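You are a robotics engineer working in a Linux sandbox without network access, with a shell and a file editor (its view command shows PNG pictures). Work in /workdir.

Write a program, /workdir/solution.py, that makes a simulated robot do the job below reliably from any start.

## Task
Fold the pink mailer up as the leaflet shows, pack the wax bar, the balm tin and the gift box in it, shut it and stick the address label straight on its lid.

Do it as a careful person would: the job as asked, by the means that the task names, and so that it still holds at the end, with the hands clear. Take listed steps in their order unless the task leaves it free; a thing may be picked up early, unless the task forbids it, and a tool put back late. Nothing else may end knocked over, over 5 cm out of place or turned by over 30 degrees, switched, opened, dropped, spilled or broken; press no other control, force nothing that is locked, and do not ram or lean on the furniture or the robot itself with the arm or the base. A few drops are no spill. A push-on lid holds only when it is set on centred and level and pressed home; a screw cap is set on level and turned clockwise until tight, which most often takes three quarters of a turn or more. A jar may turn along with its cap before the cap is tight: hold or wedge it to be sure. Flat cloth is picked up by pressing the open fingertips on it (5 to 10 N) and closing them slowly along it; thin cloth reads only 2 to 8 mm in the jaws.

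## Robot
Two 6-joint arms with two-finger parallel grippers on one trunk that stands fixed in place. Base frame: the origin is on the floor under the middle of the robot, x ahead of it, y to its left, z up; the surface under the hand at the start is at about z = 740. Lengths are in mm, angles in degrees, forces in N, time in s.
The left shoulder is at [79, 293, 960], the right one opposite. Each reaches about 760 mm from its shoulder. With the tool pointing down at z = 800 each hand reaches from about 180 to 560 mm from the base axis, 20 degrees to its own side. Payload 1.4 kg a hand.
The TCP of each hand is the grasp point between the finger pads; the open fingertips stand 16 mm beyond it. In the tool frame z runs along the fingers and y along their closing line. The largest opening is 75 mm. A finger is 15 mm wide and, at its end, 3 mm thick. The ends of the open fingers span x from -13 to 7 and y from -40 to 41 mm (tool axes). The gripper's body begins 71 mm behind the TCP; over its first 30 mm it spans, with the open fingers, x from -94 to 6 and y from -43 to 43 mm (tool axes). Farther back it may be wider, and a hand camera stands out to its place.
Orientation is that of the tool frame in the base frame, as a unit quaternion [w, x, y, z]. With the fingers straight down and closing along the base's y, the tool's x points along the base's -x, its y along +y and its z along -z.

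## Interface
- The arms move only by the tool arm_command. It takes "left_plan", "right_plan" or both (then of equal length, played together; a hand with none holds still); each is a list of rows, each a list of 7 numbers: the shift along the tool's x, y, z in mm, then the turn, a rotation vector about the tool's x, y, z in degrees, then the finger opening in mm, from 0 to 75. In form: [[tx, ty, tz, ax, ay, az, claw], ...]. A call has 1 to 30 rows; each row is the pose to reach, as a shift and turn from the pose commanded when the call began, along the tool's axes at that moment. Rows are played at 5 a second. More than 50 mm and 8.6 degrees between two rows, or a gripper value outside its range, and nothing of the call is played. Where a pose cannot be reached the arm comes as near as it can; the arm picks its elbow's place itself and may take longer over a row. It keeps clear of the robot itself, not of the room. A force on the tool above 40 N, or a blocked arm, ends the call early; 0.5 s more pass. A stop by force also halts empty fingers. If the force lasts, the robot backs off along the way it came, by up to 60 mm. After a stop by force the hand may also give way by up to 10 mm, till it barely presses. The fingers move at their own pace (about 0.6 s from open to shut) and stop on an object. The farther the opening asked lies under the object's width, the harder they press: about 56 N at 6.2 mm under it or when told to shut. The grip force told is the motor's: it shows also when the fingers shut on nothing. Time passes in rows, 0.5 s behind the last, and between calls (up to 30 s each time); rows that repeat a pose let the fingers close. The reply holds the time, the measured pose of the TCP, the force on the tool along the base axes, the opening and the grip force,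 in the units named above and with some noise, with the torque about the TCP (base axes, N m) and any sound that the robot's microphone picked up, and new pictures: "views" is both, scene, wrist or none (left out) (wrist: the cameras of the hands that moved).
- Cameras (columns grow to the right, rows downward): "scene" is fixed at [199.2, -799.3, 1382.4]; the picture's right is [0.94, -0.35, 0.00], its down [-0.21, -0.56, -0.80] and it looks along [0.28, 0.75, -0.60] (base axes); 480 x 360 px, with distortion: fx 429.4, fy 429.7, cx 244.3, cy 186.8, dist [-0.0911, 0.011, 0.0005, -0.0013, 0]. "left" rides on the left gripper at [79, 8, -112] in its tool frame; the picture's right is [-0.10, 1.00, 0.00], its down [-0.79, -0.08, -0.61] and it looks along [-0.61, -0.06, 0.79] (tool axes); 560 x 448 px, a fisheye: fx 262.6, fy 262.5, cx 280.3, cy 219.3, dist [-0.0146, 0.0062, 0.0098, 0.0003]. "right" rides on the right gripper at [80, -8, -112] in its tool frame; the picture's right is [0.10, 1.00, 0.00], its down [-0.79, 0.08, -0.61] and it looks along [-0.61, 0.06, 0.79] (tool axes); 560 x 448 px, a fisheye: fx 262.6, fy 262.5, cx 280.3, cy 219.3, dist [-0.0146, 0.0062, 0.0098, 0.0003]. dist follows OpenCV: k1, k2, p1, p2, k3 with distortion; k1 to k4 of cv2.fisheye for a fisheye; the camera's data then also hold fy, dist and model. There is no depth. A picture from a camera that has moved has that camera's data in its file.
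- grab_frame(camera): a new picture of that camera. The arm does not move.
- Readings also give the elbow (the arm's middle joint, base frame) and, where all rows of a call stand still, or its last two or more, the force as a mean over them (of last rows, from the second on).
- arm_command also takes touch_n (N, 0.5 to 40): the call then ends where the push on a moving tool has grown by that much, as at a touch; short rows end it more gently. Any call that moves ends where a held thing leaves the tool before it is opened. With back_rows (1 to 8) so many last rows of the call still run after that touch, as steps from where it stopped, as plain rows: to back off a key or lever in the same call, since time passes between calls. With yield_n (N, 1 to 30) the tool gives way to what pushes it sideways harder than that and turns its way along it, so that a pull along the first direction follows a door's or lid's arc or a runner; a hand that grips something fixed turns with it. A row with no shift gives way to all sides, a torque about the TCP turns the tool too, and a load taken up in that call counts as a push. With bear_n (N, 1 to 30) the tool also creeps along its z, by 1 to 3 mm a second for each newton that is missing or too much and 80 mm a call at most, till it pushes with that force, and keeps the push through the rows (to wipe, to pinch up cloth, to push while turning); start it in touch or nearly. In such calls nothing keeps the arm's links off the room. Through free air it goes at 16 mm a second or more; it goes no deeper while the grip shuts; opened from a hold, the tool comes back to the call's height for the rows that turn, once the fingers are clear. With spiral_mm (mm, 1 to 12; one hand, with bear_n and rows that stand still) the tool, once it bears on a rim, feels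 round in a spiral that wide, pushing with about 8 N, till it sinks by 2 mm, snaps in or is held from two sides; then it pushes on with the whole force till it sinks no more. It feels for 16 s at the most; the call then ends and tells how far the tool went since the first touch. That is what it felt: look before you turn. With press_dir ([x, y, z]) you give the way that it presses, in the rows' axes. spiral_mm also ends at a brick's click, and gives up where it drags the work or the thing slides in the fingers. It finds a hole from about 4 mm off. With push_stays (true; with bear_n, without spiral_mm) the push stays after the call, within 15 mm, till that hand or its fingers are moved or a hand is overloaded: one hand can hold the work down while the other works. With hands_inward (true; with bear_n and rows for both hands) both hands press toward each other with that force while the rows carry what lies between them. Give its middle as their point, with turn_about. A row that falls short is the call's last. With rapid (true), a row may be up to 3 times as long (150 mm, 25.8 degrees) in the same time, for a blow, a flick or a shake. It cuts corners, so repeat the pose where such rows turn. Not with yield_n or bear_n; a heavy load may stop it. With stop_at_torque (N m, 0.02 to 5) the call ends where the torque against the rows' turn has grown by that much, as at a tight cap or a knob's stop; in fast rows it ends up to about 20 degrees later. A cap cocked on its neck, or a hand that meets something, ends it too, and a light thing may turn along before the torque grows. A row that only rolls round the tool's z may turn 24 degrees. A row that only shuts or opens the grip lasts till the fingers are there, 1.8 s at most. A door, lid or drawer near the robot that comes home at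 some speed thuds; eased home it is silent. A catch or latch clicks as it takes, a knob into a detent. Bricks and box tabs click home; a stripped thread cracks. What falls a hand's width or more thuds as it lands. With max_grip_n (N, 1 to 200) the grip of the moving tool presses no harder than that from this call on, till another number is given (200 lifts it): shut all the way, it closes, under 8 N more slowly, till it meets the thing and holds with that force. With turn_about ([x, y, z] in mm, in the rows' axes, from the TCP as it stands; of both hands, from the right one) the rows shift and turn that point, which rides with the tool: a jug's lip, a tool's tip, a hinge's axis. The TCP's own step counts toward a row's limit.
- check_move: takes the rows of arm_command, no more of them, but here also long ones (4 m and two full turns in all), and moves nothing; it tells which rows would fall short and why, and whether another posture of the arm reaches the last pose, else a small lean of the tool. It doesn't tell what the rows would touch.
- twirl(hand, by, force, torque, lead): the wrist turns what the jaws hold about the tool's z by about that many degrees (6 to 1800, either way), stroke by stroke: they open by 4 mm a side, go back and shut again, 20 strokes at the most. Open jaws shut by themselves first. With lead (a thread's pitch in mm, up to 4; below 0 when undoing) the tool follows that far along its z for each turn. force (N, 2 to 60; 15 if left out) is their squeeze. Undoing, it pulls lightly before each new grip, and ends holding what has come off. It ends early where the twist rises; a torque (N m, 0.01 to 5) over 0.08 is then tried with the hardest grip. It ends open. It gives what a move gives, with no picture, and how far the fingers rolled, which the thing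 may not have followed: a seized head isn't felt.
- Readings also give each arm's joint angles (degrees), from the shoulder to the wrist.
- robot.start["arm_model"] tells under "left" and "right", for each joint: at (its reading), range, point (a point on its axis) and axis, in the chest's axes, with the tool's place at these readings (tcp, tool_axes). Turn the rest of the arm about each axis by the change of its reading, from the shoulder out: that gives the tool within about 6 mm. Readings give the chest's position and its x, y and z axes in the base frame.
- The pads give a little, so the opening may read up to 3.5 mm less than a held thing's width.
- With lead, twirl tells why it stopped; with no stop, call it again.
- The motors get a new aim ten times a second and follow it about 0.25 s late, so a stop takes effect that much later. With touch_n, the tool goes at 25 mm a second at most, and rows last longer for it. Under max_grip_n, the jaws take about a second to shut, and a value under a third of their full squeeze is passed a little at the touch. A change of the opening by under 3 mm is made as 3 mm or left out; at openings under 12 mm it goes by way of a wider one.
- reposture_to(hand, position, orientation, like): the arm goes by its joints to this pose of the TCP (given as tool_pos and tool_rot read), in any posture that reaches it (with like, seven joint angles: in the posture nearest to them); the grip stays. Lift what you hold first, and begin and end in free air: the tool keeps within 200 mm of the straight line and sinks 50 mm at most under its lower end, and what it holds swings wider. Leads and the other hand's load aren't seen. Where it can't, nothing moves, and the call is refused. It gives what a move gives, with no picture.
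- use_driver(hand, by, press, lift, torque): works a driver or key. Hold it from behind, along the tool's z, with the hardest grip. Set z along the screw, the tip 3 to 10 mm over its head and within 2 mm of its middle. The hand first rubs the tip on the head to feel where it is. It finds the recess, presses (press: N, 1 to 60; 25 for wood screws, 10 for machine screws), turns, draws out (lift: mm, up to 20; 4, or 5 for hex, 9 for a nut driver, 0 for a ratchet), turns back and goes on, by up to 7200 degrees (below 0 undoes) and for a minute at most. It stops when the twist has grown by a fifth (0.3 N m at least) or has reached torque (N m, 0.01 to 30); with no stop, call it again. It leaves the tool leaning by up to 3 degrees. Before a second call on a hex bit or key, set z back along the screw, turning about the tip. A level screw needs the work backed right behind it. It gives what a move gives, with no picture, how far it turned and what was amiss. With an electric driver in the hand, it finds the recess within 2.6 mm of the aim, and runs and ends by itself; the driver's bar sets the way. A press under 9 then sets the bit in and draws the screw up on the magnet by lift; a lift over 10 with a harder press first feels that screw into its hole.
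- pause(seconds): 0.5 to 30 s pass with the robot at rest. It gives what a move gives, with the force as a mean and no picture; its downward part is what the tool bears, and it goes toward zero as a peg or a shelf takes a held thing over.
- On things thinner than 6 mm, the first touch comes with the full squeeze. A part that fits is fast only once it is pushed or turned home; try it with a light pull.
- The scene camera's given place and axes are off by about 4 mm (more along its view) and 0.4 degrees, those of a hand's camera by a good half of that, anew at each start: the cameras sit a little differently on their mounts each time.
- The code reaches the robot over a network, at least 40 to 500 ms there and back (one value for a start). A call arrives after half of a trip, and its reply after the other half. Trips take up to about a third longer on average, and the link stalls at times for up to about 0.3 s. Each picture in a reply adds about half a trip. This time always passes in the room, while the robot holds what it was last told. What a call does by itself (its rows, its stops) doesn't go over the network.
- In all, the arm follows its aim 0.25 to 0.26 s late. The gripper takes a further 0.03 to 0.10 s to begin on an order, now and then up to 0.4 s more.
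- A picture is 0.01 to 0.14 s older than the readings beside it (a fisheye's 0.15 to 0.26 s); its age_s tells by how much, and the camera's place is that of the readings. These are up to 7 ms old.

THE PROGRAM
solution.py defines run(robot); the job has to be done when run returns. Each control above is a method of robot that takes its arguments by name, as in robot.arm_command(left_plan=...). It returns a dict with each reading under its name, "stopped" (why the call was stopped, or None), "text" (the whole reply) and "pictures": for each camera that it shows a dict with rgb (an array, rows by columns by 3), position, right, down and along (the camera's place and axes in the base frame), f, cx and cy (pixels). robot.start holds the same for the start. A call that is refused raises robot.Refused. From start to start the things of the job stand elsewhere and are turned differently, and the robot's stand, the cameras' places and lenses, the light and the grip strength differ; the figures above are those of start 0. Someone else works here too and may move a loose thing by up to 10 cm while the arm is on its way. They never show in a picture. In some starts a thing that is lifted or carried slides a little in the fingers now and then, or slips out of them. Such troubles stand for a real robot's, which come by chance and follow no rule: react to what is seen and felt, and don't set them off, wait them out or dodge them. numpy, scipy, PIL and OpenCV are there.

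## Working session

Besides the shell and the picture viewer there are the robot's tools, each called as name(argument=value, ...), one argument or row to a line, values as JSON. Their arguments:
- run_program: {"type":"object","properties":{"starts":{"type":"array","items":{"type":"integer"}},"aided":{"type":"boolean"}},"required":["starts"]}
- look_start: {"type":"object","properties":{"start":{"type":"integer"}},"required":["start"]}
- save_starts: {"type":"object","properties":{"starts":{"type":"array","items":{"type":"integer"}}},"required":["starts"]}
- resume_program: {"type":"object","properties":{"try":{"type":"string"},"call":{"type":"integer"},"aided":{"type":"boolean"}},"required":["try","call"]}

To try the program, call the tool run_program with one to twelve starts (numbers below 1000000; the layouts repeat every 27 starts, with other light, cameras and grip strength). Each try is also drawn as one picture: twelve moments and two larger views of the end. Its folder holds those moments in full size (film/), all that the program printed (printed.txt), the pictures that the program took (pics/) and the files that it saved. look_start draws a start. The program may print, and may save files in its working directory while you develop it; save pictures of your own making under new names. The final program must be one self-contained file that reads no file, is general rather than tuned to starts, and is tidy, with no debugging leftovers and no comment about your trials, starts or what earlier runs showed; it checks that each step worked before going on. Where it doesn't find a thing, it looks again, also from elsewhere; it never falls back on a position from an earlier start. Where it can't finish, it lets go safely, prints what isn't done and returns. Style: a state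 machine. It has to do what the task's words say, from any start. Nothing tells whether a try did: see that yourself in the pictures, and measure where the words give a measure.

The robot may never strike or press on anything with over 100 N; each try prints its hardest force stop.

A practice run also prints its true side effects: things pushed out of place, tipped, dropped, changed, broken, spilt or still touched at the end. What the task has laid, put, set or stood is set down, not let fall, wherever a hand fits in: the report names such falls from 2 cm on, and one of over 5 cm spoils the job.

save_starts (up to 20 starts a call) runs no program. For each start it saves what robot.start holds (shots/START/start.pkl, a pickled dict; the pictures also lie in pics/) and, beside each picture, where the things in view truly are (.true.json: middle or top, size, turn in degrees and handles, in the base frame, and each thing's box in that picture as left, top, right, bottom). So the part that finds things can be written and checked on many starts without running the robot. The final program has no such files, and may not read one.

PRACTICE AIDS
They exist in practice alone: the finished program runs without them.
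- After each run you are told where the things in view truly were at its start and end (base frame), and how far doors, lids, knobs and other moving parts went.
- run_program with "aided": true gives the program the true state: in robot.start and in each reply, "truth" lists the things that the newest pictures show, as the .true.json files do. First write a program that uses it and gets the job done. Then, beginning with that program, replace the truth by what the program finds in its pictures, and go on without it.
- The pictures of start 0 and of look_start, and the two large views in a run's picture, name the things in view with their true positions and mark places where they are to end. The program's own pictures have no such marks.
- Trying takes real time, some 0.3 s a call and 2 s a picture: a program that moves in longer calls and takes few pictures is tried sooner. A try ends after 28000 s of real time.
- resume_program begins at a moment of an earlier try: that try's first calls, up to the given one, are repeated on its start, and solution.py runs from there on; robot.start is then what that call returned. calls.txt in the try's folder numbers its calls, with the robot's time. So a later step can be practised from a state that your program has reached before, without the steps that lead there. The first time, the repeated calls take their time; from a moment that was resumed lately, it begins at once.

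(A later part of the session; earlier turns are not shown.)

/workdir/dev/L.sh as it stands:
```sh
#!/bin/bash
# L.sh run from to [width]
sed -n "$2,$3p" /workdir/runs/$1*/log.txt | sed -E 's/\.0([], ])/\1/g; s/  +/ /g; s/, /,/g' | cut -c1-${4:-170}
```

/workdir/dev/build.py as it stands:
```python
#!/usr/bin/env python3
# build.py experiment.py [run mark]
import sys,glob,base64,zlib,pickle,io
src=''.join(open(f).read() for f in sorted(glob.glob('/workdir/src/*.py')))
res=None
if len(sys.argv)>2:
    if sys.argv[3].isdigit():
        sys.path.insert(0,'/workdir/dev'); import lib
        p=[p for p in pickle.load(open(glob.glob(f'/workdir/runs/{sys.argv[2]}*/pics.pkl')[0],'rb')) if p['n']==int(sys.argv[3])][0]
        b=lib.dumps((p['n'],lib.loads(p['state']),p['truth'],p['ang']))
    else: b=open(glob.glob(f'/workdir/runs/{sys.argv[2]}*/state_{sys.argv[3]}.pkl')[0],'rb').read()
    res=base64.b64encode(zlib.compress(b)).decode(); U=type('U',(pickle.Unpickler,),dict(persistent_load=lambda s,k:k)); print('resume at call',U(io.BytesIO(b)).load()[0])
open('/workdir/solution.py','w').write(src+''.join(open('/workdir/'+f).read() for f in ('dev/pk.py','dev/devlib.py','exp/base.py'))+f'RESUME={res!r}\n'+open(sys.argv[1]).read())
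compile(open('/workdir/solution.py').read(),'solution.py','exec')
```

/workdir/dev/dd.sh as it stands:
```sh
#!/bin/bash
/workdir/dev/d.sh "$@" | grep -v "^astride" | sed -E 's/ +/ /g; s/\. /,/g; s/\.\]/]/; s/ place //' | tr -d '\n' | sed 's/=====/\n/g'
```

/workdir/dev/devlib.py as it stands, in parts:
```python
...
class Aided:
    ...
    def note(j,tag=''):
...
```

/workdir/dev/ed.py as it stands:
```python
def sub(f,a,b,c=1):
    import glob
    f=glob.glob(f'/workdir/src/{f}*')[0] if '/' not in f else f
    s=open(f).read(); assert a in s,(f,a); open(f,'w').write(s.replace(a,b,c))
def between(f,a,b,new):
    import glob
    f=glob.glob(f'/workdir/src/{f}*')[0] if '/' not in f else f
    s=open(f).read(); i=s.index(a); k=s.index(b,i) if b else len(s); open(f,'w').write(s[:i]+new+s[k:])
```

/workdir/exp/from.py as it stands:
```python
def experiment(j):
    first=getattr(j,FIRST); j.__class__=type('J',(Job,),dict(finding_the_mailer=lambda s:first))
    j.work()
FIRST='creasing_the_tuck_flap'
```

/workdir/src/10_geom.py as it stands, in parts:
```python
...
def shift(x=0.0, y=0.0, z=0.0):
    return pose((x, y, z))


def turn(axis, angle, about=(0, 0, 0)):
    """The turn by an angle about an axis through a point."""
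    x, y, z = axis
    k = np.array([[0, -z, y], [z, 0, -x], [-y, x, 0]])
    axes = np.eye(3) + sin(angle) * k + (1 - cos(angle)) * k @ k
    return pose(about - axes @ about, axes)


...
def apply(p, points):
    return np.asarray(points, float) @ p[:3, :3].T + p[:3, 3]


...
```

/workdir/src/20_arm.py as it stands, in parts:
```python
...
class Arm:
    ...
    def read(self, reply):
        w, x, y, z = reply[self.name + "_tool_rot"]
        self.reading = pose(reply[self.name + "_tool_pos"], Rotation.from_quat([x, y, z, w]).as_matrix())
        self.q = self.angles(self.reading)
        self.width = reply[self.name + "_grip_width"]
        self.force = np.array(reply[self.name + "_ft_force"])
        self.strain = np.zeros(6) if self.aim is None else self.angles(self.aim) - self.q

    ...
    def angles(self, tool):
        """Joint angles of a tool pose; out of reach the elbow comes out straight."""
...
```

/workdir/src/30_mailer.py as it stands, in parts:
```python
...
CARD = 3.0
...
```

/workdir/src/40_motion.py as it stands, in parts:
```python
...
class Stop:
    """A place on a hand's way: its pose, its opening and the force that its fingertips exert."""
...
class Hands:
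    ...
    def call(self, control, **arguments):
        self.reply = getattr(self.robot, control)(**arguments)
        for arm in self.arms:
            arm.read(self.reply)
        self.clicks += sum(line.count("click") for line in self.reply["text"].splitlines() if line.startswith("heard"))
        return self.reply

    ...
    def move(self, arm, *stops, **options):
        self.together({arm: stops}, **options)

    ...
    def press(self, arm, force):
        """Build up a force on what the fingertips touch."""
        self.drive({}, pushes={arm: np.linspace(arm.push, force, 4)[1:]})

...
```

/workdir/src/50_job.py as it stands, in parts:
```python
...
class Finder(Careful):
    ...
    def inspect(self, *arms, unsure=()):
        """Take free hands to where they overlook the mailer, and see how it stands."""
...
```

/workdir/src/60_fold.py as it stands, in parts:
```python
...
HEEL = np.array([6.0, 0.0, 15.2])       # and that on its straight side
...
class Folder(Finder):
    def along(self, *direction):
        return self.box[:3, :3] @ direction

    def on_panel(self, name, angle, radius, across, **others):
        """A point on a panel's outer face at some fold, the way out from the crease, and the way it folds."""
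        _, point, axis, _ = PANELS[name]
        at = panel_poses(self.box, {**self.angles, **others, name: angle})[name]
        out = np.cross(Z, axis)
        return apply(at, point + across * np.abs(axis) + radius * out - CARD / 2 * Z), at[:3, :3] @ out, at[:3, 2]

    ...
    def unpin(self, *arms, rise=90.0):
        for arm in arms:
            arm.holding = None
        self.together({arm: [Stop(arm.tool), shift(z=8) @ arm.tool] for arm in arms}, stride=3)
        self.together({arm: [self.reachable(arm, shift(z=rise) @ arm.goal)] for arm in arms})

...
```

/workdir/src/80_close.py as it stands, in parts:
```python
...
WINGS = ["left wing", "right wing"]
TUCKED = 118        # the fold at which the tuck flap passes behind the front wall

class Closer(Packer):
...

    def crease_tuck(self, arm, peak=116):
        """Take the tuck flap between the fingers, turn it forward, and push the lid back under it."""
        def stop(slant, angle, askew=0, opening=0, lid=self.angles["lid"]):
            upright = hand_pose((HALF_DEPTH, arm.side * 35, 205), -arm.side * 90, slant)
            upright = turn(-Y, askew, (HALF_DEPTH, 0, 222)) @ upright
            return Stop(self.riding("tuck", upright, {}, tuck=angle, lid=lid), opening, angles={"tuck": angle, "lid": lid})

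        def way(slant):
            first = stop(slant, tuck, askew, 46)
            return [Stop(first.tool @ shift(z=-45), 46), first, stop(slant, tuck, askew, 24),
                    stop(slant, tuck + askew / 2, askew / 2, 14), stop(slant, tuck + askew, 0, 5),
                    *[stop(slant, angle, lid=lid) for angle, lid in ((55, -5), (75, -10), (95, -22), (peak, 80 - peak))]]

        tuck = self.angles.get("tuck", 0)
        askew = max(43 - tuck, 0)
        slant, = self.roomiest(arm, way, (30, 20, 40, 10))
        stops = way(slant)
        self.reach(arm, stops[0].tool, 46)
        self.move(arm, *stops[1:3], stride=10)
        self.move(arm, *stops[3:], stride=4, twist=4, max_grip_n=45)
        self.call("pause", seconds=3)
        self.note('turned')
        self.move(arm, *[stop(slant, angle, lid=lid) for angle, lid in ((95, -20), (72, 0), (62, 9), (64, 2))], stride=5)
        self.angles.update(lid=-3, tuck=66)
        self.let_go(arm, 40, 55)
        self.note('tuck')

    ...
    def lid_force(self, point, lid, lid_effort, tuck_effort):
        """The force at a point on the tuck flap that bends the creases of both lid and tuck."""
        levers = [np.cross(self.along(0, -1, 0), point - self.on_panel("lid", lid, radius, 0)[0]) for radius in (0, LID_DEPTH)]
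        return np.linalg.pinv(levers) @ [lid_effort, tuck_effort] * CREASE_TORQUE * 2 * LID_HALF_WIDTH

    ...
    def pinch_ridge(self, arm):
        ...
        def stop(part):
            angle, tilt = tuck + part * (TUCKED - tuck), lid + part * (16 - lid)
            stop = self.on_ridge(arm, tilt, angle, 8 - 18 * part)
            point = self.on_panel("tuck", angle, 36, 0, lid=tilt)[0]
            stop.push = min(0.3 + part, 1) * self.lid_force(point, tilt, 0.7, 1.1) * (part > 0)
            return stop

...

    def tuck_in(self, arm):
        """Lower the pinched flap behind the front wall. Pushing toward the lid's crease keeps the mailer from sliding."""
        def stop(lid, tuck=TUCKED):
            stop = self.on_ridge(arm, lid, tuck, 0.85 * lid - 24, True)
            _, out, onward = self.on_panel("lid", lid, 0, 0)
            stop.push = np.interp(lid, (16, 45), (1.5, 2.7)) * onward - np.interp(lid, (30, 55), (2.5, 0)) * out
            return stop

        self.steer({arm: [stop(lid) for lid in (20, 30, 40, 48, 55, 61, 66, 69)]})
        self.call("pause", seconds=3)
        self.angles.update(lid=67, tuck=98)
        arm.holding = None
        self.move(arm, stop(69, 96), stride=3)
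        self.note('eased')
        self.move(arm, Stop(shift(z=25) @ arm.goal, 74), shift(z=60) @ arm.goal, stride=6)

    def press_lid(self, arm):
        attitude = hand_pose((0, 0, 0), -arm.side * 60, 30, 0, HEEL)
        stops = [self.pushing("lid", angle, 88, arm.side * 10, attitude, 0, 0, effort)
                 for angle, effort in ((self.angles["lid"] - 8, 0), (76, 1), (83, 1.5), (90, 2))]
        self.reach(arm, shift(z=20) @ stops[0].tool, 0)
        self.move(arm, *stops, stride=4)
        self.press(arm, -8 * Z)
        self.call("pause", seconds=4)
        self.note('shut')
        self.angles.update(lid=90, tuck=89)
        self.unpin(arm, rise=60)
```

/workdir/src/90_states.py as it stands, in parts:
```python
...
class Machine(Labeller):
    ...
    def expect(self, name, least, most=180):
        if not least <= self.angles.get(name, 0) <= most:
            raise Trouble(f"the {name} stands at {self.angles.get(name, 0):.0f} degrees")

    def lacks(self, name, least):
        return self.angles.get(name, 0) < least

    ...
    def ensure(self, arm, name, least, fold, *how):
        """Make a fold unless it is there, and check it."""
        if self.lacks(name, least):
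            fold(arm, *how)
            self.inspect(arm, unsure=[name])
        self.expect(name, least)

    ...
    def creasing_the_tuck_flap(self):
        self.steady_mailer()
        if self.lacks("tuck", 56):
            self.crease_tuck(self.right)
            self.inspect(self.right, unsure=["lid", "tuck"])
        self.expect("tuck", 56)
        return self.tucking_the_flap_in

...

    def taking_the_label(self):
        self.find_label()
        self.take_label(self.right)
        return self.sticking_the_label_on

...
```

```bash
cd /workdir && python3 - <<'E'
exec(open('dev/ed.py').read())
between('80','    def tuck_in(self','    def press_lid','''    def tuck_in(self, arm):
        """Lower the pinched flap behind the front wall, and let it go while the other finger pushes the lid shut."""
        def stop(lid, spread, force):
            opening = arm.opening + spread * (74 - arm.opening)
            tool = turn(self.along(0, 1, 0), 50 * spread, fingertip) @ arm.tool @ shift(y=arm.side * (arm.opening - opening) / 2)
            hinge, out, onward = self.on_panel("lid", lid, 0, 0)
            edgewise = np.interp(lid, (30, 55), (2.5, 0))       # keeps the mailer from sliding
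            return Stop(turn(self.along(0, -1, 0), lid - self.angles["lid"], hinge + CARD / 2 * onward) @ tool, opening,
                        force * onward - edgewise * out, {"lid": lid})

        fingertip = apply(arm.tool, HEEL + arm.side * arm.width / 2 * Y)
        stops = [stop(*row) for row in ((22, 0, 1.4), (30, 0, 1.8), (38, 0, 2), (46, 0, 2.2), (54, 0, 2.3), (62, 0, 2.4),
                                        (66, 0.25, 3), (70, 0.5, 3.5), (76, 0.8, 4), (83, 1, 5), (90, 1, 6))]
        self.move(arm, *stops[:6], stride=3, twist=2)
        self.note('entered')
        arm.holding = None
        self.move(arm, *stops[6:], stride=3, twist=2)
        self.bear_on_lid(arm)

    def bear_on_lid(self, arm):
        """Keep the lid down until its crease has set."""
        self.press(arm, -10 * Z)
        self.call("pause", seconds=12)
        self.note('shut')
        self.angles.update(lid=90, tuck=89)
        self.unpin(arm, rise=70)

''')
between('80','''        self.press(arm, -8 * Z)
        self.call("pause", seconds=4)''','','''        self.bear_on_lid(arm)
''')
sub('80','self.lid_force(point, tilt, 0.7, 1.1)','self.lid_force(point, tilt, 0.55, 0.85)')
sub('80','def crease_tuck(self, arm, peak=116)','def crease_tuck(self, arm, peak=106)')
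sub('80','((95, -20), (72, 0), (62, 9), (64, 2))','((88, -16), (66, 0), (56, 9), (58, 2))')
sub('80','lid=-3, tuck=66','lid=-2, tuck=61')
sub('80','TUCKED = 118','TUCKED = 116')
sub('90','self.lacks("tuck", 56)','self.lacks("tuck", 50)')
sub('90','self.expect("tuck", 56)','self.expect("tuck", 50)')
between('90','''        self.inspect(self.right, unsure=["lid", "tuck"])
        self.expect("tuck", 85)''','    def taking_the_label','''        self.inspect(*self.arms, unsure=["lid", "tuck"])
        self.expect("tuck", 82)
        return self.pressing_the_lid_shut

    def pressing_the_lid_shut(self):
        self.ensure(self.right, "lid", 87, self.press_lid)
        return self.taking_the_label

''')
E
python3 dev/build.py exp/from.py 087 creasing_the_tuck_flap; dev/dd.sh 0 17 | sed 's/.*squared//'
```

```text
resume at call 408

 card -1 plate/right top/r/0[420,-10,0,18,18]('steer', [0.0, -2.0, 0.0], [0.0, 2.0, 0.0]) card -0 knuckles/tuck/l/0 reach (60, 60, 80) [(3, 'joint', 2, 10), (4, 'tip 1', 'o finger -1', 0), (9, 'joint', 5, 0)]
 card -1 plate/right top/r/0[420,30,0,18,18]('steer', [0.0, -2.0, 0.0], [0.0, 2.0, 0.0]) card -0 knuckles/tuck/l/0 reach (0, 0, 0) [(3, 'plate', 'o finger -1', 9)]seen hands 5 plate/tip -1/5
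```

resume_program(
  try="087_start0",
  call=408,
  aided=true,
)

```text
start 0: the program ran to its end; ended at 1085 s after 35 calls; force stops 0; side effects: none; picture: runs/089_start0/film.png
truly, at the start (base frame, mm): pink mailer middle [362.0, -96.0, 741.0], turned -73.0 degrees; wax bar middle [435.0, 245.0, 753.0], turned -79.0 degrees; pink mailer inside top [366.0, -95.0, 743.0], turned -73.0 degrees; balm tin middle [350.0, 224.0, 753.0], turned -68.0 degrees; gift box middle [521.0, 266.0, 753.0], turned -72.0 degrees; address label middle [431.0, -420.0, 815.0], turned -54.0 degrees; pink mailer left inner wall middle [303.0, 92.0, 741.0], turned to 0.0 degrees (shut 90.0, open 0.0); order tray middle [435.0, 245.0, 744.0], turned -76.0 degrees; pink mailer left wall top middle [313.0, 58.0, 741.0], turned to 0.0 degrees (shut 90.0, open 0.0); pink mailer front wall middle [277.0, -123.0, 741.0], turned to 0.0 degrees (shut 90.0, open 0.0); pink mailer left back ear middle [411.0, 40.0, 741.0], turned to 0.0 degrees (shut 90.0, open 0.0); pink mailer left outer wall middle [324.0, 24.0, 741.0], turned to -0.0 degrees (shut 90.0, open 0.0); pink mailer right front ear middle [313.0, -232.0, 741.0], turned to -0.0 degrees (shut 90.0, open 0.0); pink mailer right outer wall middle [400.0, -216.0, 741.0], turned to -0.0 degrees (shut 90.0, open 0.0); pink mailer left lid wing middle [499.0, 58.0, 741.0], turned to 0.0 degrees (shut 90.0, open 0.0); pink mailer right wall top middle [410.0, -251.0, 741.0], turned to 0.0 degrees (shut 90.0, open 0.0)
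truly, at the end (base frame, mm): pink mailer middle [442.0, -7.0, 741.0], turned -89.0 degrees; wax bar middle [426.0, -5.0, 752.0], turned -2.0 degrees; pink mailer inside top [446.0, -6.0, 743.0], turned -89.0 degrees; balm tin middle [423.0, 44.0, 752.0], turned -135.0 degrees; gift box middle [431.0, -55.0, 752.0], turned 179.0 degrees; address label middle [431.0, -420.0, 815.0], turned -54.0 degrees; pink mailer tuck flap middle [462.0, -6.0, 927.0], turned to 62.7 degrees (shut 90.0, open 0.0); pink mailer left lid wing middle [468.0, 76.0, 859.0], turned to 90.6 degrees (shut 90.0, open 0.0); pink mailer right lid wing middle [471.0, -89.0, 860.0], turned to 88.5 degrees (shut 90.0, open 0.0); pink mailer lid middle [493.0, -6.0, 861.0], turned to 4.0 degrees (shut 90.0, open 0.0); pink mailer left wall top middle [441.0, 84.0, 807.0], turned to 87.7 degrees (shut 90.0, open 0.0); pink mailer left front ear middle [409.0, 83.0, 773.0], turned to 89.5 degrees (shut 90.0, open 0.0); pink mailer left outer wall middle [441.0, 87.0, 774.0], turned to 89.6 degrees (shut 90.0, open 0.0); pink mailer left inner wall middle [441.0, 80.0, 775.0], turned to 91.7 degrees (shut 90.0, open 0.0); pink mailer right wall top middle [443.0, -97.0, 807.0], turned to 89.5 degrees (shut 90.0, open 0.0); order tray middle [435.0, 245.0, 744.0], turned -76.0 degrees
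truly, parts that move: pink mailer left inner wall turns from 90 (shut) to 0 (open) degrees: 0 at the start, 0 to 91.7 on the way, 91.7 at the end; pink mailer left wall top turns from 90 (shut) to 0 (open) degrees: 0 at the start, 0 to 88.8 on the way, 87.7 at the end; pink mailer front wall turns from 90 (shut) to 0 (open) degrees: 0 at the start, 0 to 89.5 on the way, 89.5 at the end; pink mailer left back ear turns from 90 (shut) to 0 (open) degrees: 0 at the start, 0 to 0 on the way, 0 at the end; pink mailer left outer wall turns from 90 (shut) to 0 (open) degrees: -0 at the start, -0 to 89.9 on the way, 89.6 at the end; pink mailer right front ear turns from 90 (shut) to 0 (open) degrees: -0 at the start, -0 to -0 on the way, -0 at the end; pink mailer right outer wall turns from 90 (shut) to 0 (open) degrees: -0 at the start, -0 to 89.6 on the way, 89.6 at the end; pink mailer left lid wing turns from 90 (shut) to 0 (open) degrees: 0 at the start, 0 to 90.6 on the way, 90.6 at the end
```

```bash
cd /workdir && dev/L.sh 089 3 200 170
```

```text
[418] turned [442,-7,741] 1 0 front=89.5 lid=-25 tuck=108 LFE=90 LW=91 LO=90 LT=89 LI=92 RW=88 RT=90 | l (-23,85,54) (0,-3,-1) F(1,-1,10) w9 r (73,-32,169) (-2,3,-1) F(-1
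 ware wax (-16,2,12) 0
 ware balm (-18,51,12) 0
 ware gift (-12,-48,12) 0
[422] tuck back=90.1 lid=-3 tuck=61 | r (-12,-62,217) (1,1,0) F(2,1,1) w40
[425] seen (434,-6,0) [ 0.2 1.1 -0.1] sh0.97 tuck=62
== mark tucking_the_flap_in 425 t 1044.6
[427] touch | r (68,-6,208) (1,0,4) F(3,1,1) w75
[428] ('steer',[0.3,0,-2.4]) lid=9 tuck=72 | r (53,-7,186) (-3,-1,-7) F(-1,0,2) w75
[429] ('steer',[0.7,-0.1,-2.5]) back=90.5 lid=11 tuck=78 | r (47,-7,179) (0,-2,-3) F(-3,-1,2) w75
[430] ('steer',[1.1,-0,-2.9]) lid=14 tuck=87 | r (41,-7,170) (0,-2,1) F(-3,-1,3) w75
[431] ('steer',[1.6,0.2,-3.5]) lid=21 tuck=99 | r (33,-7,156) (-5,-2,-1) F(-4,-2,3) w75
[432] ('steer',[2.3,0.4,-3.5]) lid=23 tuck=109 | r (31,-7,147) (-5,-2,2) F(-6,-2,4) w75
[433] pinched lid=16 tuck=98 | r (13,-1,158) (-5,4,9) F(3,1,1) w44
[439] seen (435,-7,1) [ 1. -0.1 0.5] sh0.96 lid=19/17 tuck=97/98 LW=93/91
!! Trouble while tucking the flap in: the tuck stands at 97 degrees.
!! Not done: tucking the flap in,and the steps after it.
== mark None 443 t 1085.0
== mark end 443 t 1085.0
real 160.01 cpu 9.92 pics 6
```

```bash
cd /workdir && wc -l src/* && cat src/80_close.py
```

```text
    98 src/10_geom.py
   114 src/15_view.py
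   191 src/20_arm.py
   189 src/30_mailer.py
    92 src/35_room.py
   185 src/37_track.py
   118 src/38_wares.py
   186 src/40_motion.py
    72 src/45_plan.py
   142 src/50_job.py
   345 src/60_fold.py
    86 src/70_pack.py
   167 src/80_close.py
    80 src/85_label.py
   345 src/90_states.py
  2410 total


# ---------------------------------------------------------------- shutting the lid

WINGS = ["left wing", "right wing"]
TUCKED = 116        # the fold at which the tuck flap passes behind the front wall


class Closer(Packer):

    def riding(self, name, upright, reference, **angles):
        """Carry a hand's pose along with a panel, from the reference folds to others."""
        before = panel_poses(pose(), {"back": 90, **reference})[name]
        return panel_poses(self.box, {**self.angles, **angles})[name] @ inverse(before) @ upright

    def crease_tuck(self, arm, peak=106):
        """Take the tuck flap between the fingers, turn it forward, and push the lid back under it."""
        def stop(slant, angle, askew=0, opening=0, lid=self.angles["lid"]):
            upright = hand_pose((HALF_DEPTH, arm.side * 35, 205), -arm.side * 90, slant)
            upright = turn(-Y, askew, (HALF_DEPTH, 0, 222)) @ upright
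            return Stop(self.riding("tuck", upright, {}, tuck=angle, lid=lid), opening, angles={"tuck": angle, "lid": lid})

        def way(slant):
            first = stop(slant, tuck, askew, 46)
            return [Stop(first.tool @ shift(z=-45), 46), first, stop(slant, tuck, askew, 24),
                    stop(slant, tuck + askew / 2, askew / 2, 14), stop(slant, tuck + askew, 0, 5),
                    *[stop(slant, angle, lid=lid) for angle, lid in ((55, -5), (75, -10), (95, -22), (peak, 80 - peak))]]

        tuck = self.angles.get("tuck", 0)
        askew = max(43 - tuck, 0)
        slant, = self.roomiest(arm, way, (30, 20, 40, 10))
        stops = way(slant)
        self.reach(arm, stops[0].tool, 46)
        self.move(arm, *stops[1:3], stride=10)
        self.move(arm, *stops[3:], stride=4, twist=4, max_grip_n=45)
        self.call("pause", seconds=3)
        self.note('turned')
        self.move(arm, *[stop(slant, angle, lid=lid) for angle, lid in ((88, -16), (66, 0), (56, 9), (58, 2))], stride=5)
        self.angles.update(lid=-2, tuck=61)
        self.let_go(arm, 40, 55)
        self.note('tuck')

    def turn_wings(self, peak=114):
        """Take both wings by their faces, draw the lid upright by them, and turn them in one after the other."""
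        def stop(arm, wing, lid, askew=0, opening=0):
            name = arm.name + " wing"
            upright = hand_pose((HALF_DEPTH - 38, arm.side * LID_HALF_WIDTH, 138), 0, 54)
            upright = turn(arm.side * Z, askew, (HALF_DEPTH - 50, arm.side * LID_HALF_WIDTH, 0)) @ upright
            return Stop(self.riding(name, upright, {name: 90}, lid=lid, **{name: wing}), opening, -2 * Z * (lid > 0),
                        {name: wing, "lid": lid})

        def both(*rows, **options):
            self.together({arm: [stop(arm, *row) for row in rows] for arm in self.arms}, **options)

        lid, rest = self.angles["lid"], springs_back_to(peak)
        for arm in self.arms:
            self.reach(arm, stop(arm, 0, lid, 40).tool @ shift(z=-40), 44)
        both((0, lid, 40, 44), (0, lid, 40, 20), stride=10)
        self.note('astride')
        both((18, lid, 22, 12), (36, lid, 6, 5), (45, lid), (45, 0), (45, 10), stride=4, twist=4, max_grip_n=25)
        for arm, idle in zip(self.arms, (45, rest)):
            self.together({arm: [stop(arm, wing, 10) for wing in (65, 80, 97, *[peak] * 15, 97, 80, rest)],
                           self.other(arm): [stop(self.other(arm), idle, 10)] * 21}, stride=4, twist=4)
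            self.note('turned')
        both((rest, 0), stride=6)
        self.angles.update(dict.fromkeys(WINGS, rest), lid=0)
        self.together({arm: [Stop(arm.goal, 24)] * 3 + [arm.goal @ shift(z=-45)] for arm in self.arms})

    def squeeze_wings(self, peaks):
        """Push each wing over with one finger and squeeze it toward the lid, which the other finger backs.

        The fingers end beyond the wing's edge, so that their opening alone sets its angle.
        """
        def stop(arm, wing, radius, spare, force=0.0):
            ahead = min(radius, WING) * sin(wing) - CARD / 2 * cos(wing) + max(spare - 6, 0)
            opening, aside = ahead + CARD / 2 + min(spare, 6), LID_HALF_WIDTH + radius * cos(wing) + CARD / 2 * sin(wing)
            upright = hand_pose((HALF_DEPTH - ahead + opening / 2, arm.side * aside, 142), -arm.side * 90, 72, 0, TOE)
            return Stop(self.riding("lid", upright, {}), opening, self.along(0, -arm.side * force, 0),
                        {arm.name + " wing": wing, "lid": self.angles["lid"]})

        firsts = {arm: stop(arm, min(self.angles[arm.name + " wing"], 80), 42, 6) for arm in self.arms}
        for arm, first in firsts.items():
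            self.reach(arm, first.tool @ shift(z=-35), first.opening)
        self.together({arm: [first, stop(arm, 90, 42, 6, 2), stop(arm, 110, 45, 3, 2)] for arm, first in firsts.items()}, stride=4)
        self.steer({arm: [stop(arm, *row, 2) for row in ((124, 51, 2), (134, 58, 1), (peak - 7, 62, 0), (peak, 61, 0))]
                    for arm, peak in peaks.items()}, max_grip_n=25)
        self.call("pause", seconds=4)
        self.note('squeezed')
        self.together({arm: [stop(arm, 140, 66, 16), stop(arm, 120, 70, 20), stop(arm, 90, 56, 14),
                             stop(arm, 90, 56, 14).tool @ shift(z=-50)] for arm in self.arms}, stride=5)
        self.angles.update(dict.fromkeys(WINGS, 88))

    def lid_force(self, point, lid, lid_effort, tuck_effort):
        """The force at a point on the tuck flap that bends the creases of both lid and tuck."""
        levers = [np.cross(self.along(0, -1, 0), point - self.on_panel("lid", lid, radius, 0)[0]) for radius in (0, LID_DEPTH)]
        return np.linalg.pinv(levers) @ [lid_effort, tuck_effort] * CREASE_TORQUE * 2 * LID_HALF_WIDTH

    def take_wall(self, arm):
        """Hold the mailer down by the front end of a side wall, clear of the lid's flaps."""
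        grasp = self.hand((-24, arm.side * 89.8, 55), 0, 54)
        self.reach(arm, pose(self.along(-10, 0, 45)) @ grasp, 36)
        self.move(arm, grasp, stride=8)
        self.grip(arm, 0, max_grip_n=45)
        self.holds(arm, "wall", 6, 12)
        self.press(arm, -9 * Z)

    def on_ridge(self, arm, lid, tuck, lean, astride=False):
        """The stop of a hand with one fingertip on the tuck flap, and the other on the lid or else wide of it."""
        axes = self.box[:3, :3] @ (turn(-Y, lean) @ hand_pose((0, 0, 0), -arm.side * 90, 38))[:3, :3]
        front = self.on_panel("tuck", tuck, 36, arm.side * 10, lid=lid)[0]
        back, _, inward = self.on_panel("lid", lid, 0, 0)
        opening = min((back - front) @ inward / (arm.side * axes[:, 1] @ inward), 74) if astride else 74
        return Stop(pose(front, axes) @ pose(arm.side * opening / 2 * Y - HEEL), opening, angles={"lid": lid, "tuck": tuck})

    def pinch_ridge(self, arm):
        """Push the tuck flap under the lid, and take the ridge of the two between the fingers."""
        def stop(part):
            angle, tilt = tuck + part * (TUCKED - tuck), lid + part * (16 - lid)
            stop = self.on_ridge(arm, tilt, angle, 8 - 18 * part)
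            point = self.on_panel("tuck", angle, 36, 0, lid=tilt)[0]
            stop.push = min(0.3 + part, 1) * self.lid_force(point, tilt, 0.55, 0.85) * (part > 0)
            return stop

        lid, tuck = self.angles["lid"], self.angles["tuck"]
        self.reach(arm, shift(z=35) @ stop(0).tool, 74)
        self.move(arm, stop(0), stride=8)
        self.note('touch')
        self.steer({arm: [stop(part) for part in steps(0, 1, 0.2)]})
        self.move(arm, self.on_ridge(arm, 16, TUCKED, -10, True), stride=3, max_grip_n=25)
        self.angles.update(lid=16, tuck=TUCKED)
        arm.holding = "ridge"
        self.note('pinched')

    def tuck_in(self, arm):
        """Lower the pinched flap behind the front wall, and let it go while the other finger pushes the lid shut."""
        def stop(lid, spread, force):
            opening = arm.opening + spread * (74 - arm.opening)
            tool = turn(self.along(0, 1, 0), 50 * spread, fingertip) @ arm.tool @ shift(y=arm.side * (arm.opening - opening) / 2)
            hinge, out, onward = self.on_panel("lid", lid, 0, 0)
            edgewise = np.interp(lid, (30, 55), (2.5, 0))       # keeps the mailer from sliding
            return Stop(turn(self.along(0, -1, 0), lid - self.angles["lid"], hinge + CARD / 2 * onward) @ tool, opening,
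                        force * onward - edgewise * out, {"lid": lid})

        fingertip = apply(arm.tool, HEEL + arm.side * arm.width / 2 * Y)
        stops = [stop(*row) for row in ((22, 0, 1.4), (30, 0, 1.8), (38, 0, 2), (46, 0, 2.2), (54, 0, 2.3), (62, 0, 2.4),
                                        (66, 0.25, 3), (70, 0.5, 3.5), (76, 0.8, 4), (83, 1, 5), (90, 1, 6))]
        self.move(arm, *stops[:6], stride=3, twist=2)
        self.note('entered')
        arm.holding = None
        self.move(arm, *stops[6:], stride=3, twist=2)
        self.bear_on_lid(arm)

    def bear_on_lid(self, arm):
        """Keep the lid down until its crease has set."""
        self.press(arm, -10 * Z)
        self.call("pause", seconds=12)
        self.note('shut')
        self.angles.update(lid=90, tuck=89)
        self.unpin(arm, rise=70)

    def press_lid(self, arm):
        attitude = hand_pose((0, 0, 0), -arm.side * 60, 30, 0, HEEL)
        stops = [self.pushing("lid", angle, 88, arm.side * 10, attitude, 0, 0, effort)
                 for angle, effort in ((self.angles["lid"] - 8, 0), (76, 1), (83, 1.5), (90, 2))]
        self.reach(arm, shift(z=20) @ stops[0].tool, 0)
        self.move(arm, *stops, stride=4)
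        self.bear_on_lid(arm)
```

```bash
cd /workdir && cat src/40_motion.py
```

```text
# ---------------------------------------------------------------- moving

class Trouble(Exception):
    """A step did not go as it should."""


class NoRoom(Trouble):
    """There is no clear way for a hand."""


class Slipped(Trouble):
    """What the hand carried has left it."""


class Stop:
    """A place on a hand's way: its pose, its opening and the force that its fingertips exert."""

    def __init__(self, tool, opening=None, push=(0, 0, 0), angles=None):
        self.tool, self.opening, self.push, self.angles = tool, opening, push, angles or {}


def between(first, last, part):
    """The pose part of the way along the fingertips' straight line."""
    return first @ pose(TIP) @ nudge(difference(first @ pose(TIP), last @ pose(TIP)) * part) @ pose(-TIP)


def eased(run):
    """The rows after the first of a run (rows by arms by values), slowed down toward its end."""
    sizes = np.abs(np.diff(run[..., :6], axis=0) / [1, 1, 1, 2, 2, 2]).max((1, 2)) + 1e-3
    left, rows = np.r_[np.cumsum(sizes[::-1])[::-1], 0], np.arange(len(run))
    marks = [float(rows[-1])]
    while marks[-1] > 1e-6:
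        way = np.interp(marks[-1], rows, left)
        marks.append(max(marks[-1] - 1, np.interp(-(way + 0.15 + np.sqrt(1.2 * way)), -left, rows)))
    return np.apply_along_axis(lambda values: np.interp(marks[-2::-1], rows, values), 0, run)


class Hands:
    """Moves both arms to true poses and takes pictures."""

    def __init__(self, robot):
        self.robot = robot
        self.left, self.right = self.arms = [Arm(name, robot.start) for name in ("left", "right")]
        self.reply = robot.start
        self.clicks = 0
        self.touched = set()    # the folds that the fingers have worked on since the last look

    def call(self, control, **arguments):
        self.reply = getattr(self.robot, control)(**arguments)
        for arm in self.arms:
            arm.read(self.reply)
        self.clicks += sum(line.count("click") for line in self.reply["text"].splitlines() if line.startswith("heard"))
        return self.reply

    def look(self, arm):
        view = View(self.robot.grab_frame(camera=arm.name)["pictures"][arm.name])
        view.arm, view.q, view.slack, view.opening = arm, arm.q, arm.slack, arm.width
        view.told_mount = inverse(arm.reading) @ view.pose
        view.pose = view.reckoned = arm.tool @ arm.true_mount
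        return view

    def set_aim(self, arm, aim):
        """Give the motors an aim outright, or the nearest that they accept; after this it is known exactly."""
        for part in (0, 0.15, 0.3, 0.6, 1):
            arm.aim = between(aim, arm.reading, part)
            x, y, z, w = Rotation.from_matrix(arm.aim[:3, :3]).as_quat().tolist()
            with suppress(self.robot.Refused):
                return self.call("reposture_to", hand=arm.name, position=arm.aim[:3, 3].tolist(),
                                 orientation=[w, x, y, z], like=np.insert(arm.angles(arm.aim), 2, 0).tolist())
        raise Trouble(f"the {arm.name} arm takes no aim")

    def reposture(self, arm, tool):
        arm.wanted, arm.sense, arm.push = arm.motor_angles(tool), np.zeros(6), np.zeros(3)
        self.set_aim(arm, arm.chain(arm.wanted)[0])

    def drive(self, plans, openings=None, pushes=None, **options):
        """Play runs of motor angles, openings and forces, five a second."""
        openings = {arm: np.atleast_1d(run) for arm, run in (openings or {}).items()}
        pushes = {arm: np.atleast_2d(run) for arm, run in (pushes or {}).items()}
        count = max(len(run) for runs in (plans, openings, pushes) for run in runs.values())

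        def padded(run):
            return np.asarray(run, float)[np.minimum(np.arange(count), len(run) - 1)]

        tracks = {}
        for arm in {**plans, **openings, **pushes}:
            q = np.clip(padded(plans.get(arm, [arm.wanted])), arm.limits[:, 0] + 3, arm.limits[:, 1] - 3)
            tracks[arm] = ([arm.aim, *arm.aims(q, padded(pushes.get(arm, [arm.push])))],
                           padded(openings.get(arm, [arm.opening])))
        rows = []
        for i in range(count):
            sixes = {arm: difference(aims[i], aims[i + 1]) for arm, (aims, _) in tracks.items()}
            size = max(max(np.linalg.norm(s[:3]) / 48, np.linalg.norm(s[3:]) / 8, 1e-6) for s in sixes.values())
            rows += [{arm: (aims[i] @ nudge(sixes[arm] * part), widths[i]) for arm, (aims, widths) in tracks.items()}
                     for part in steps(0, 1, 1 / size)]
        while rows:
            turns = [max(np.linalg.norm(difference(arm.aim, row[arm][0])[3:]) for arm in row) for row in rows[:30]]
            count = np.sum(np.maximum.accumulate(turns) < 160)
            part, rows = rows[:count], rows[count:]
            arguments = {arm.name + "_plan": [[*difference(arm.aim, row[arm][0]).tolist(), float(row[arm][1])]
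                                              for row in part] for arm in tracks}
            for arm in tracks:
                arm.aim, arm.opening = part[-1][arm]
            reply = self.call("arm_command", **arguments, **options)
            short = [float(way) for way in re.findall(r"short by ([\d.]+) mm", reply["text"])]
            why = reply["stopped"] or ("out of reach" if sum(short) > 25 else "")
            slipped = "left the tool" in why
            for arm in self.arms:
                if why and arm not in tracks:       # a stop takes the aim from both arms
                    self.set_aim(arm, arm.aim)
            if slipped and not any(arm.held for arm in tracks):      # a fold gave way between the fingers
                done = int(re.search(r"\d+", why + " 30").group())
                for arm in tracks:
                    self.set_aim(arm, part[:done][-1][arm][0])
                rows = part[min(done, len(part) - 1):] + rows
            elif why:
                for arm in tracks:
                    self.reposture(arm, arm.tool)
                raise (Slipped if slipped else Trouble)(f"the arm was stopped: {why}")
            elif short:
                for arm in tracks:
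                    self.set_aim(arm, arm.aim)

    def play(self, runs, **options):
        """Play rows of motor angles, opening and force for each arm, with a gentle end."""
        rows = eased(np.stack([[np.r_[arm.wanted, arm.opening, arm.push], *run] for arm, run in runs.items()], 1))
        self.drive(*[{arm: rows[:, i, part] for i, arm in enumerate(runs)} for part in (slice(6), 6, slice(7, 10))],
                   **options)

    def together(self, ways, stride=20.0, twist=5.0, **options):
        """Take hands along straight lines through their stops, in step with each other."""
        runs = {arm: [] for arm in ways}
        last = {arm: (arm.goal, np.r_[arm.opening, arm.push]) for arm in ways}
        for stops in zip(*ways.values()):
            stops = [stop if isinstance(stop, Stop) else Stop(stop) for stop in stops]
            sixes = [difference(last[arm][0] @ pose(TIP), stop.tool @ pose(TIP)) for arm, stop in zip(ways, stops)]
            size = max(max(np.linalg.norm(six[:3]) / stride, np.linalg.norm(six[3:]) / twist, 1) for six in sixes)
            for arm, stop in zip(ways, stops):
                self.touched.update(stop.angles)
                tool, rest = last[arm]
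                last[arm] = stop.tool, np.r_[rest[0] if stop.opening is None else stop.opening, stop.push]
                parts = steps(0, 1, 1 / size)
                angles = arm.motor_angles(np.array([between(tool, stop.tool, part) for part in parts]))
                runs[arm] += list(np.c_[angles, rest + np.outer(parts, last[arm][1] - rest)])
        self.play(runs, **options)

    def move(self, arm, *stops, **options):
        self.together({arm: stops}, **options)

    def swing(self, targets, openings=None):
        """Take hands to poses through free air, by the joints."""
        changes = {arm: arm.motor_angles(tool) - arm.wanted for arm, tool in targets.items()}
        size = np.abs(np.array([*changes.values()]) / [4, 4, 5, 6, 6, 7]).max() + 1e-6
        self.play({arm: [np.r_[arm.wanted + change * part, (openings or {}).get(arm, arm.opening), 0, 0, 0]
                         for part in steps(0, 1, 1 / size)] for arm, change in changes.items()})
        for arm, change in changes.items():
            arm.learn_friction(np.abs(change) > 4)

    def press(self, arm, force):
        """Build up a force on what the fingertips touch."""
        self.drive({}, pushes={arm: np.linspace(arm.push, force, 4)[1:]})

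    def insist(self, arms, direction, most, tolerance=2.0):
        """Push harder along a direction until the fingertips have got there; gives what is still missing."""
        for attempt in range(6):
            missing = {arm: (apply(arm.goal, TIP) - apply(arm.tool, TIP)) @ direction for arm in arms}
            more = {arm: min(way / (direction @ arm.compliance() @ direction), most - arm.push @ direction, 3)
                    for arm, way in missing.items() if way > tolerance}
            if max(more.values(), default=0) < 0.2 or attempt == 5:
                return max(missing.values())
            self.drive({}, pushes={arm: arm.push + np.outer(steps(0, force, 1), direction) for arm, force in more.items()})

    def steer(self, ways, **options):
        """Take hands from stop to stop, and make up by force for what their fingertips fall short."""
        extra = {arm: np.zeros(3) for arm in ways}
        for stops in zip(*ways.values()):
            self.together({arm: [Stop(stop.tool, stop.opening, stop.push + extra[arm], stop.angles)]
                           for arm, stop in zip(ways, stops)}, stride=3, **options)
            self.note(('steer', *[arm.push.round(1).tolist() for arm in ways]))
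            for arm in ways:
                extra[arm] += 0.7 * np.linalg.solve(arm.compliance() + np.eye(3), apply(arm.goal, TIP) - apply(arm.tool, TIP))
                extra[arm] *= min(1, 4 / (np.linalg.norm(extra[arm]) + 1e-9))

    def grip(self, arm, opening, **options):
        self.drive({}, {arm: [opening] * 2}, **options)
```

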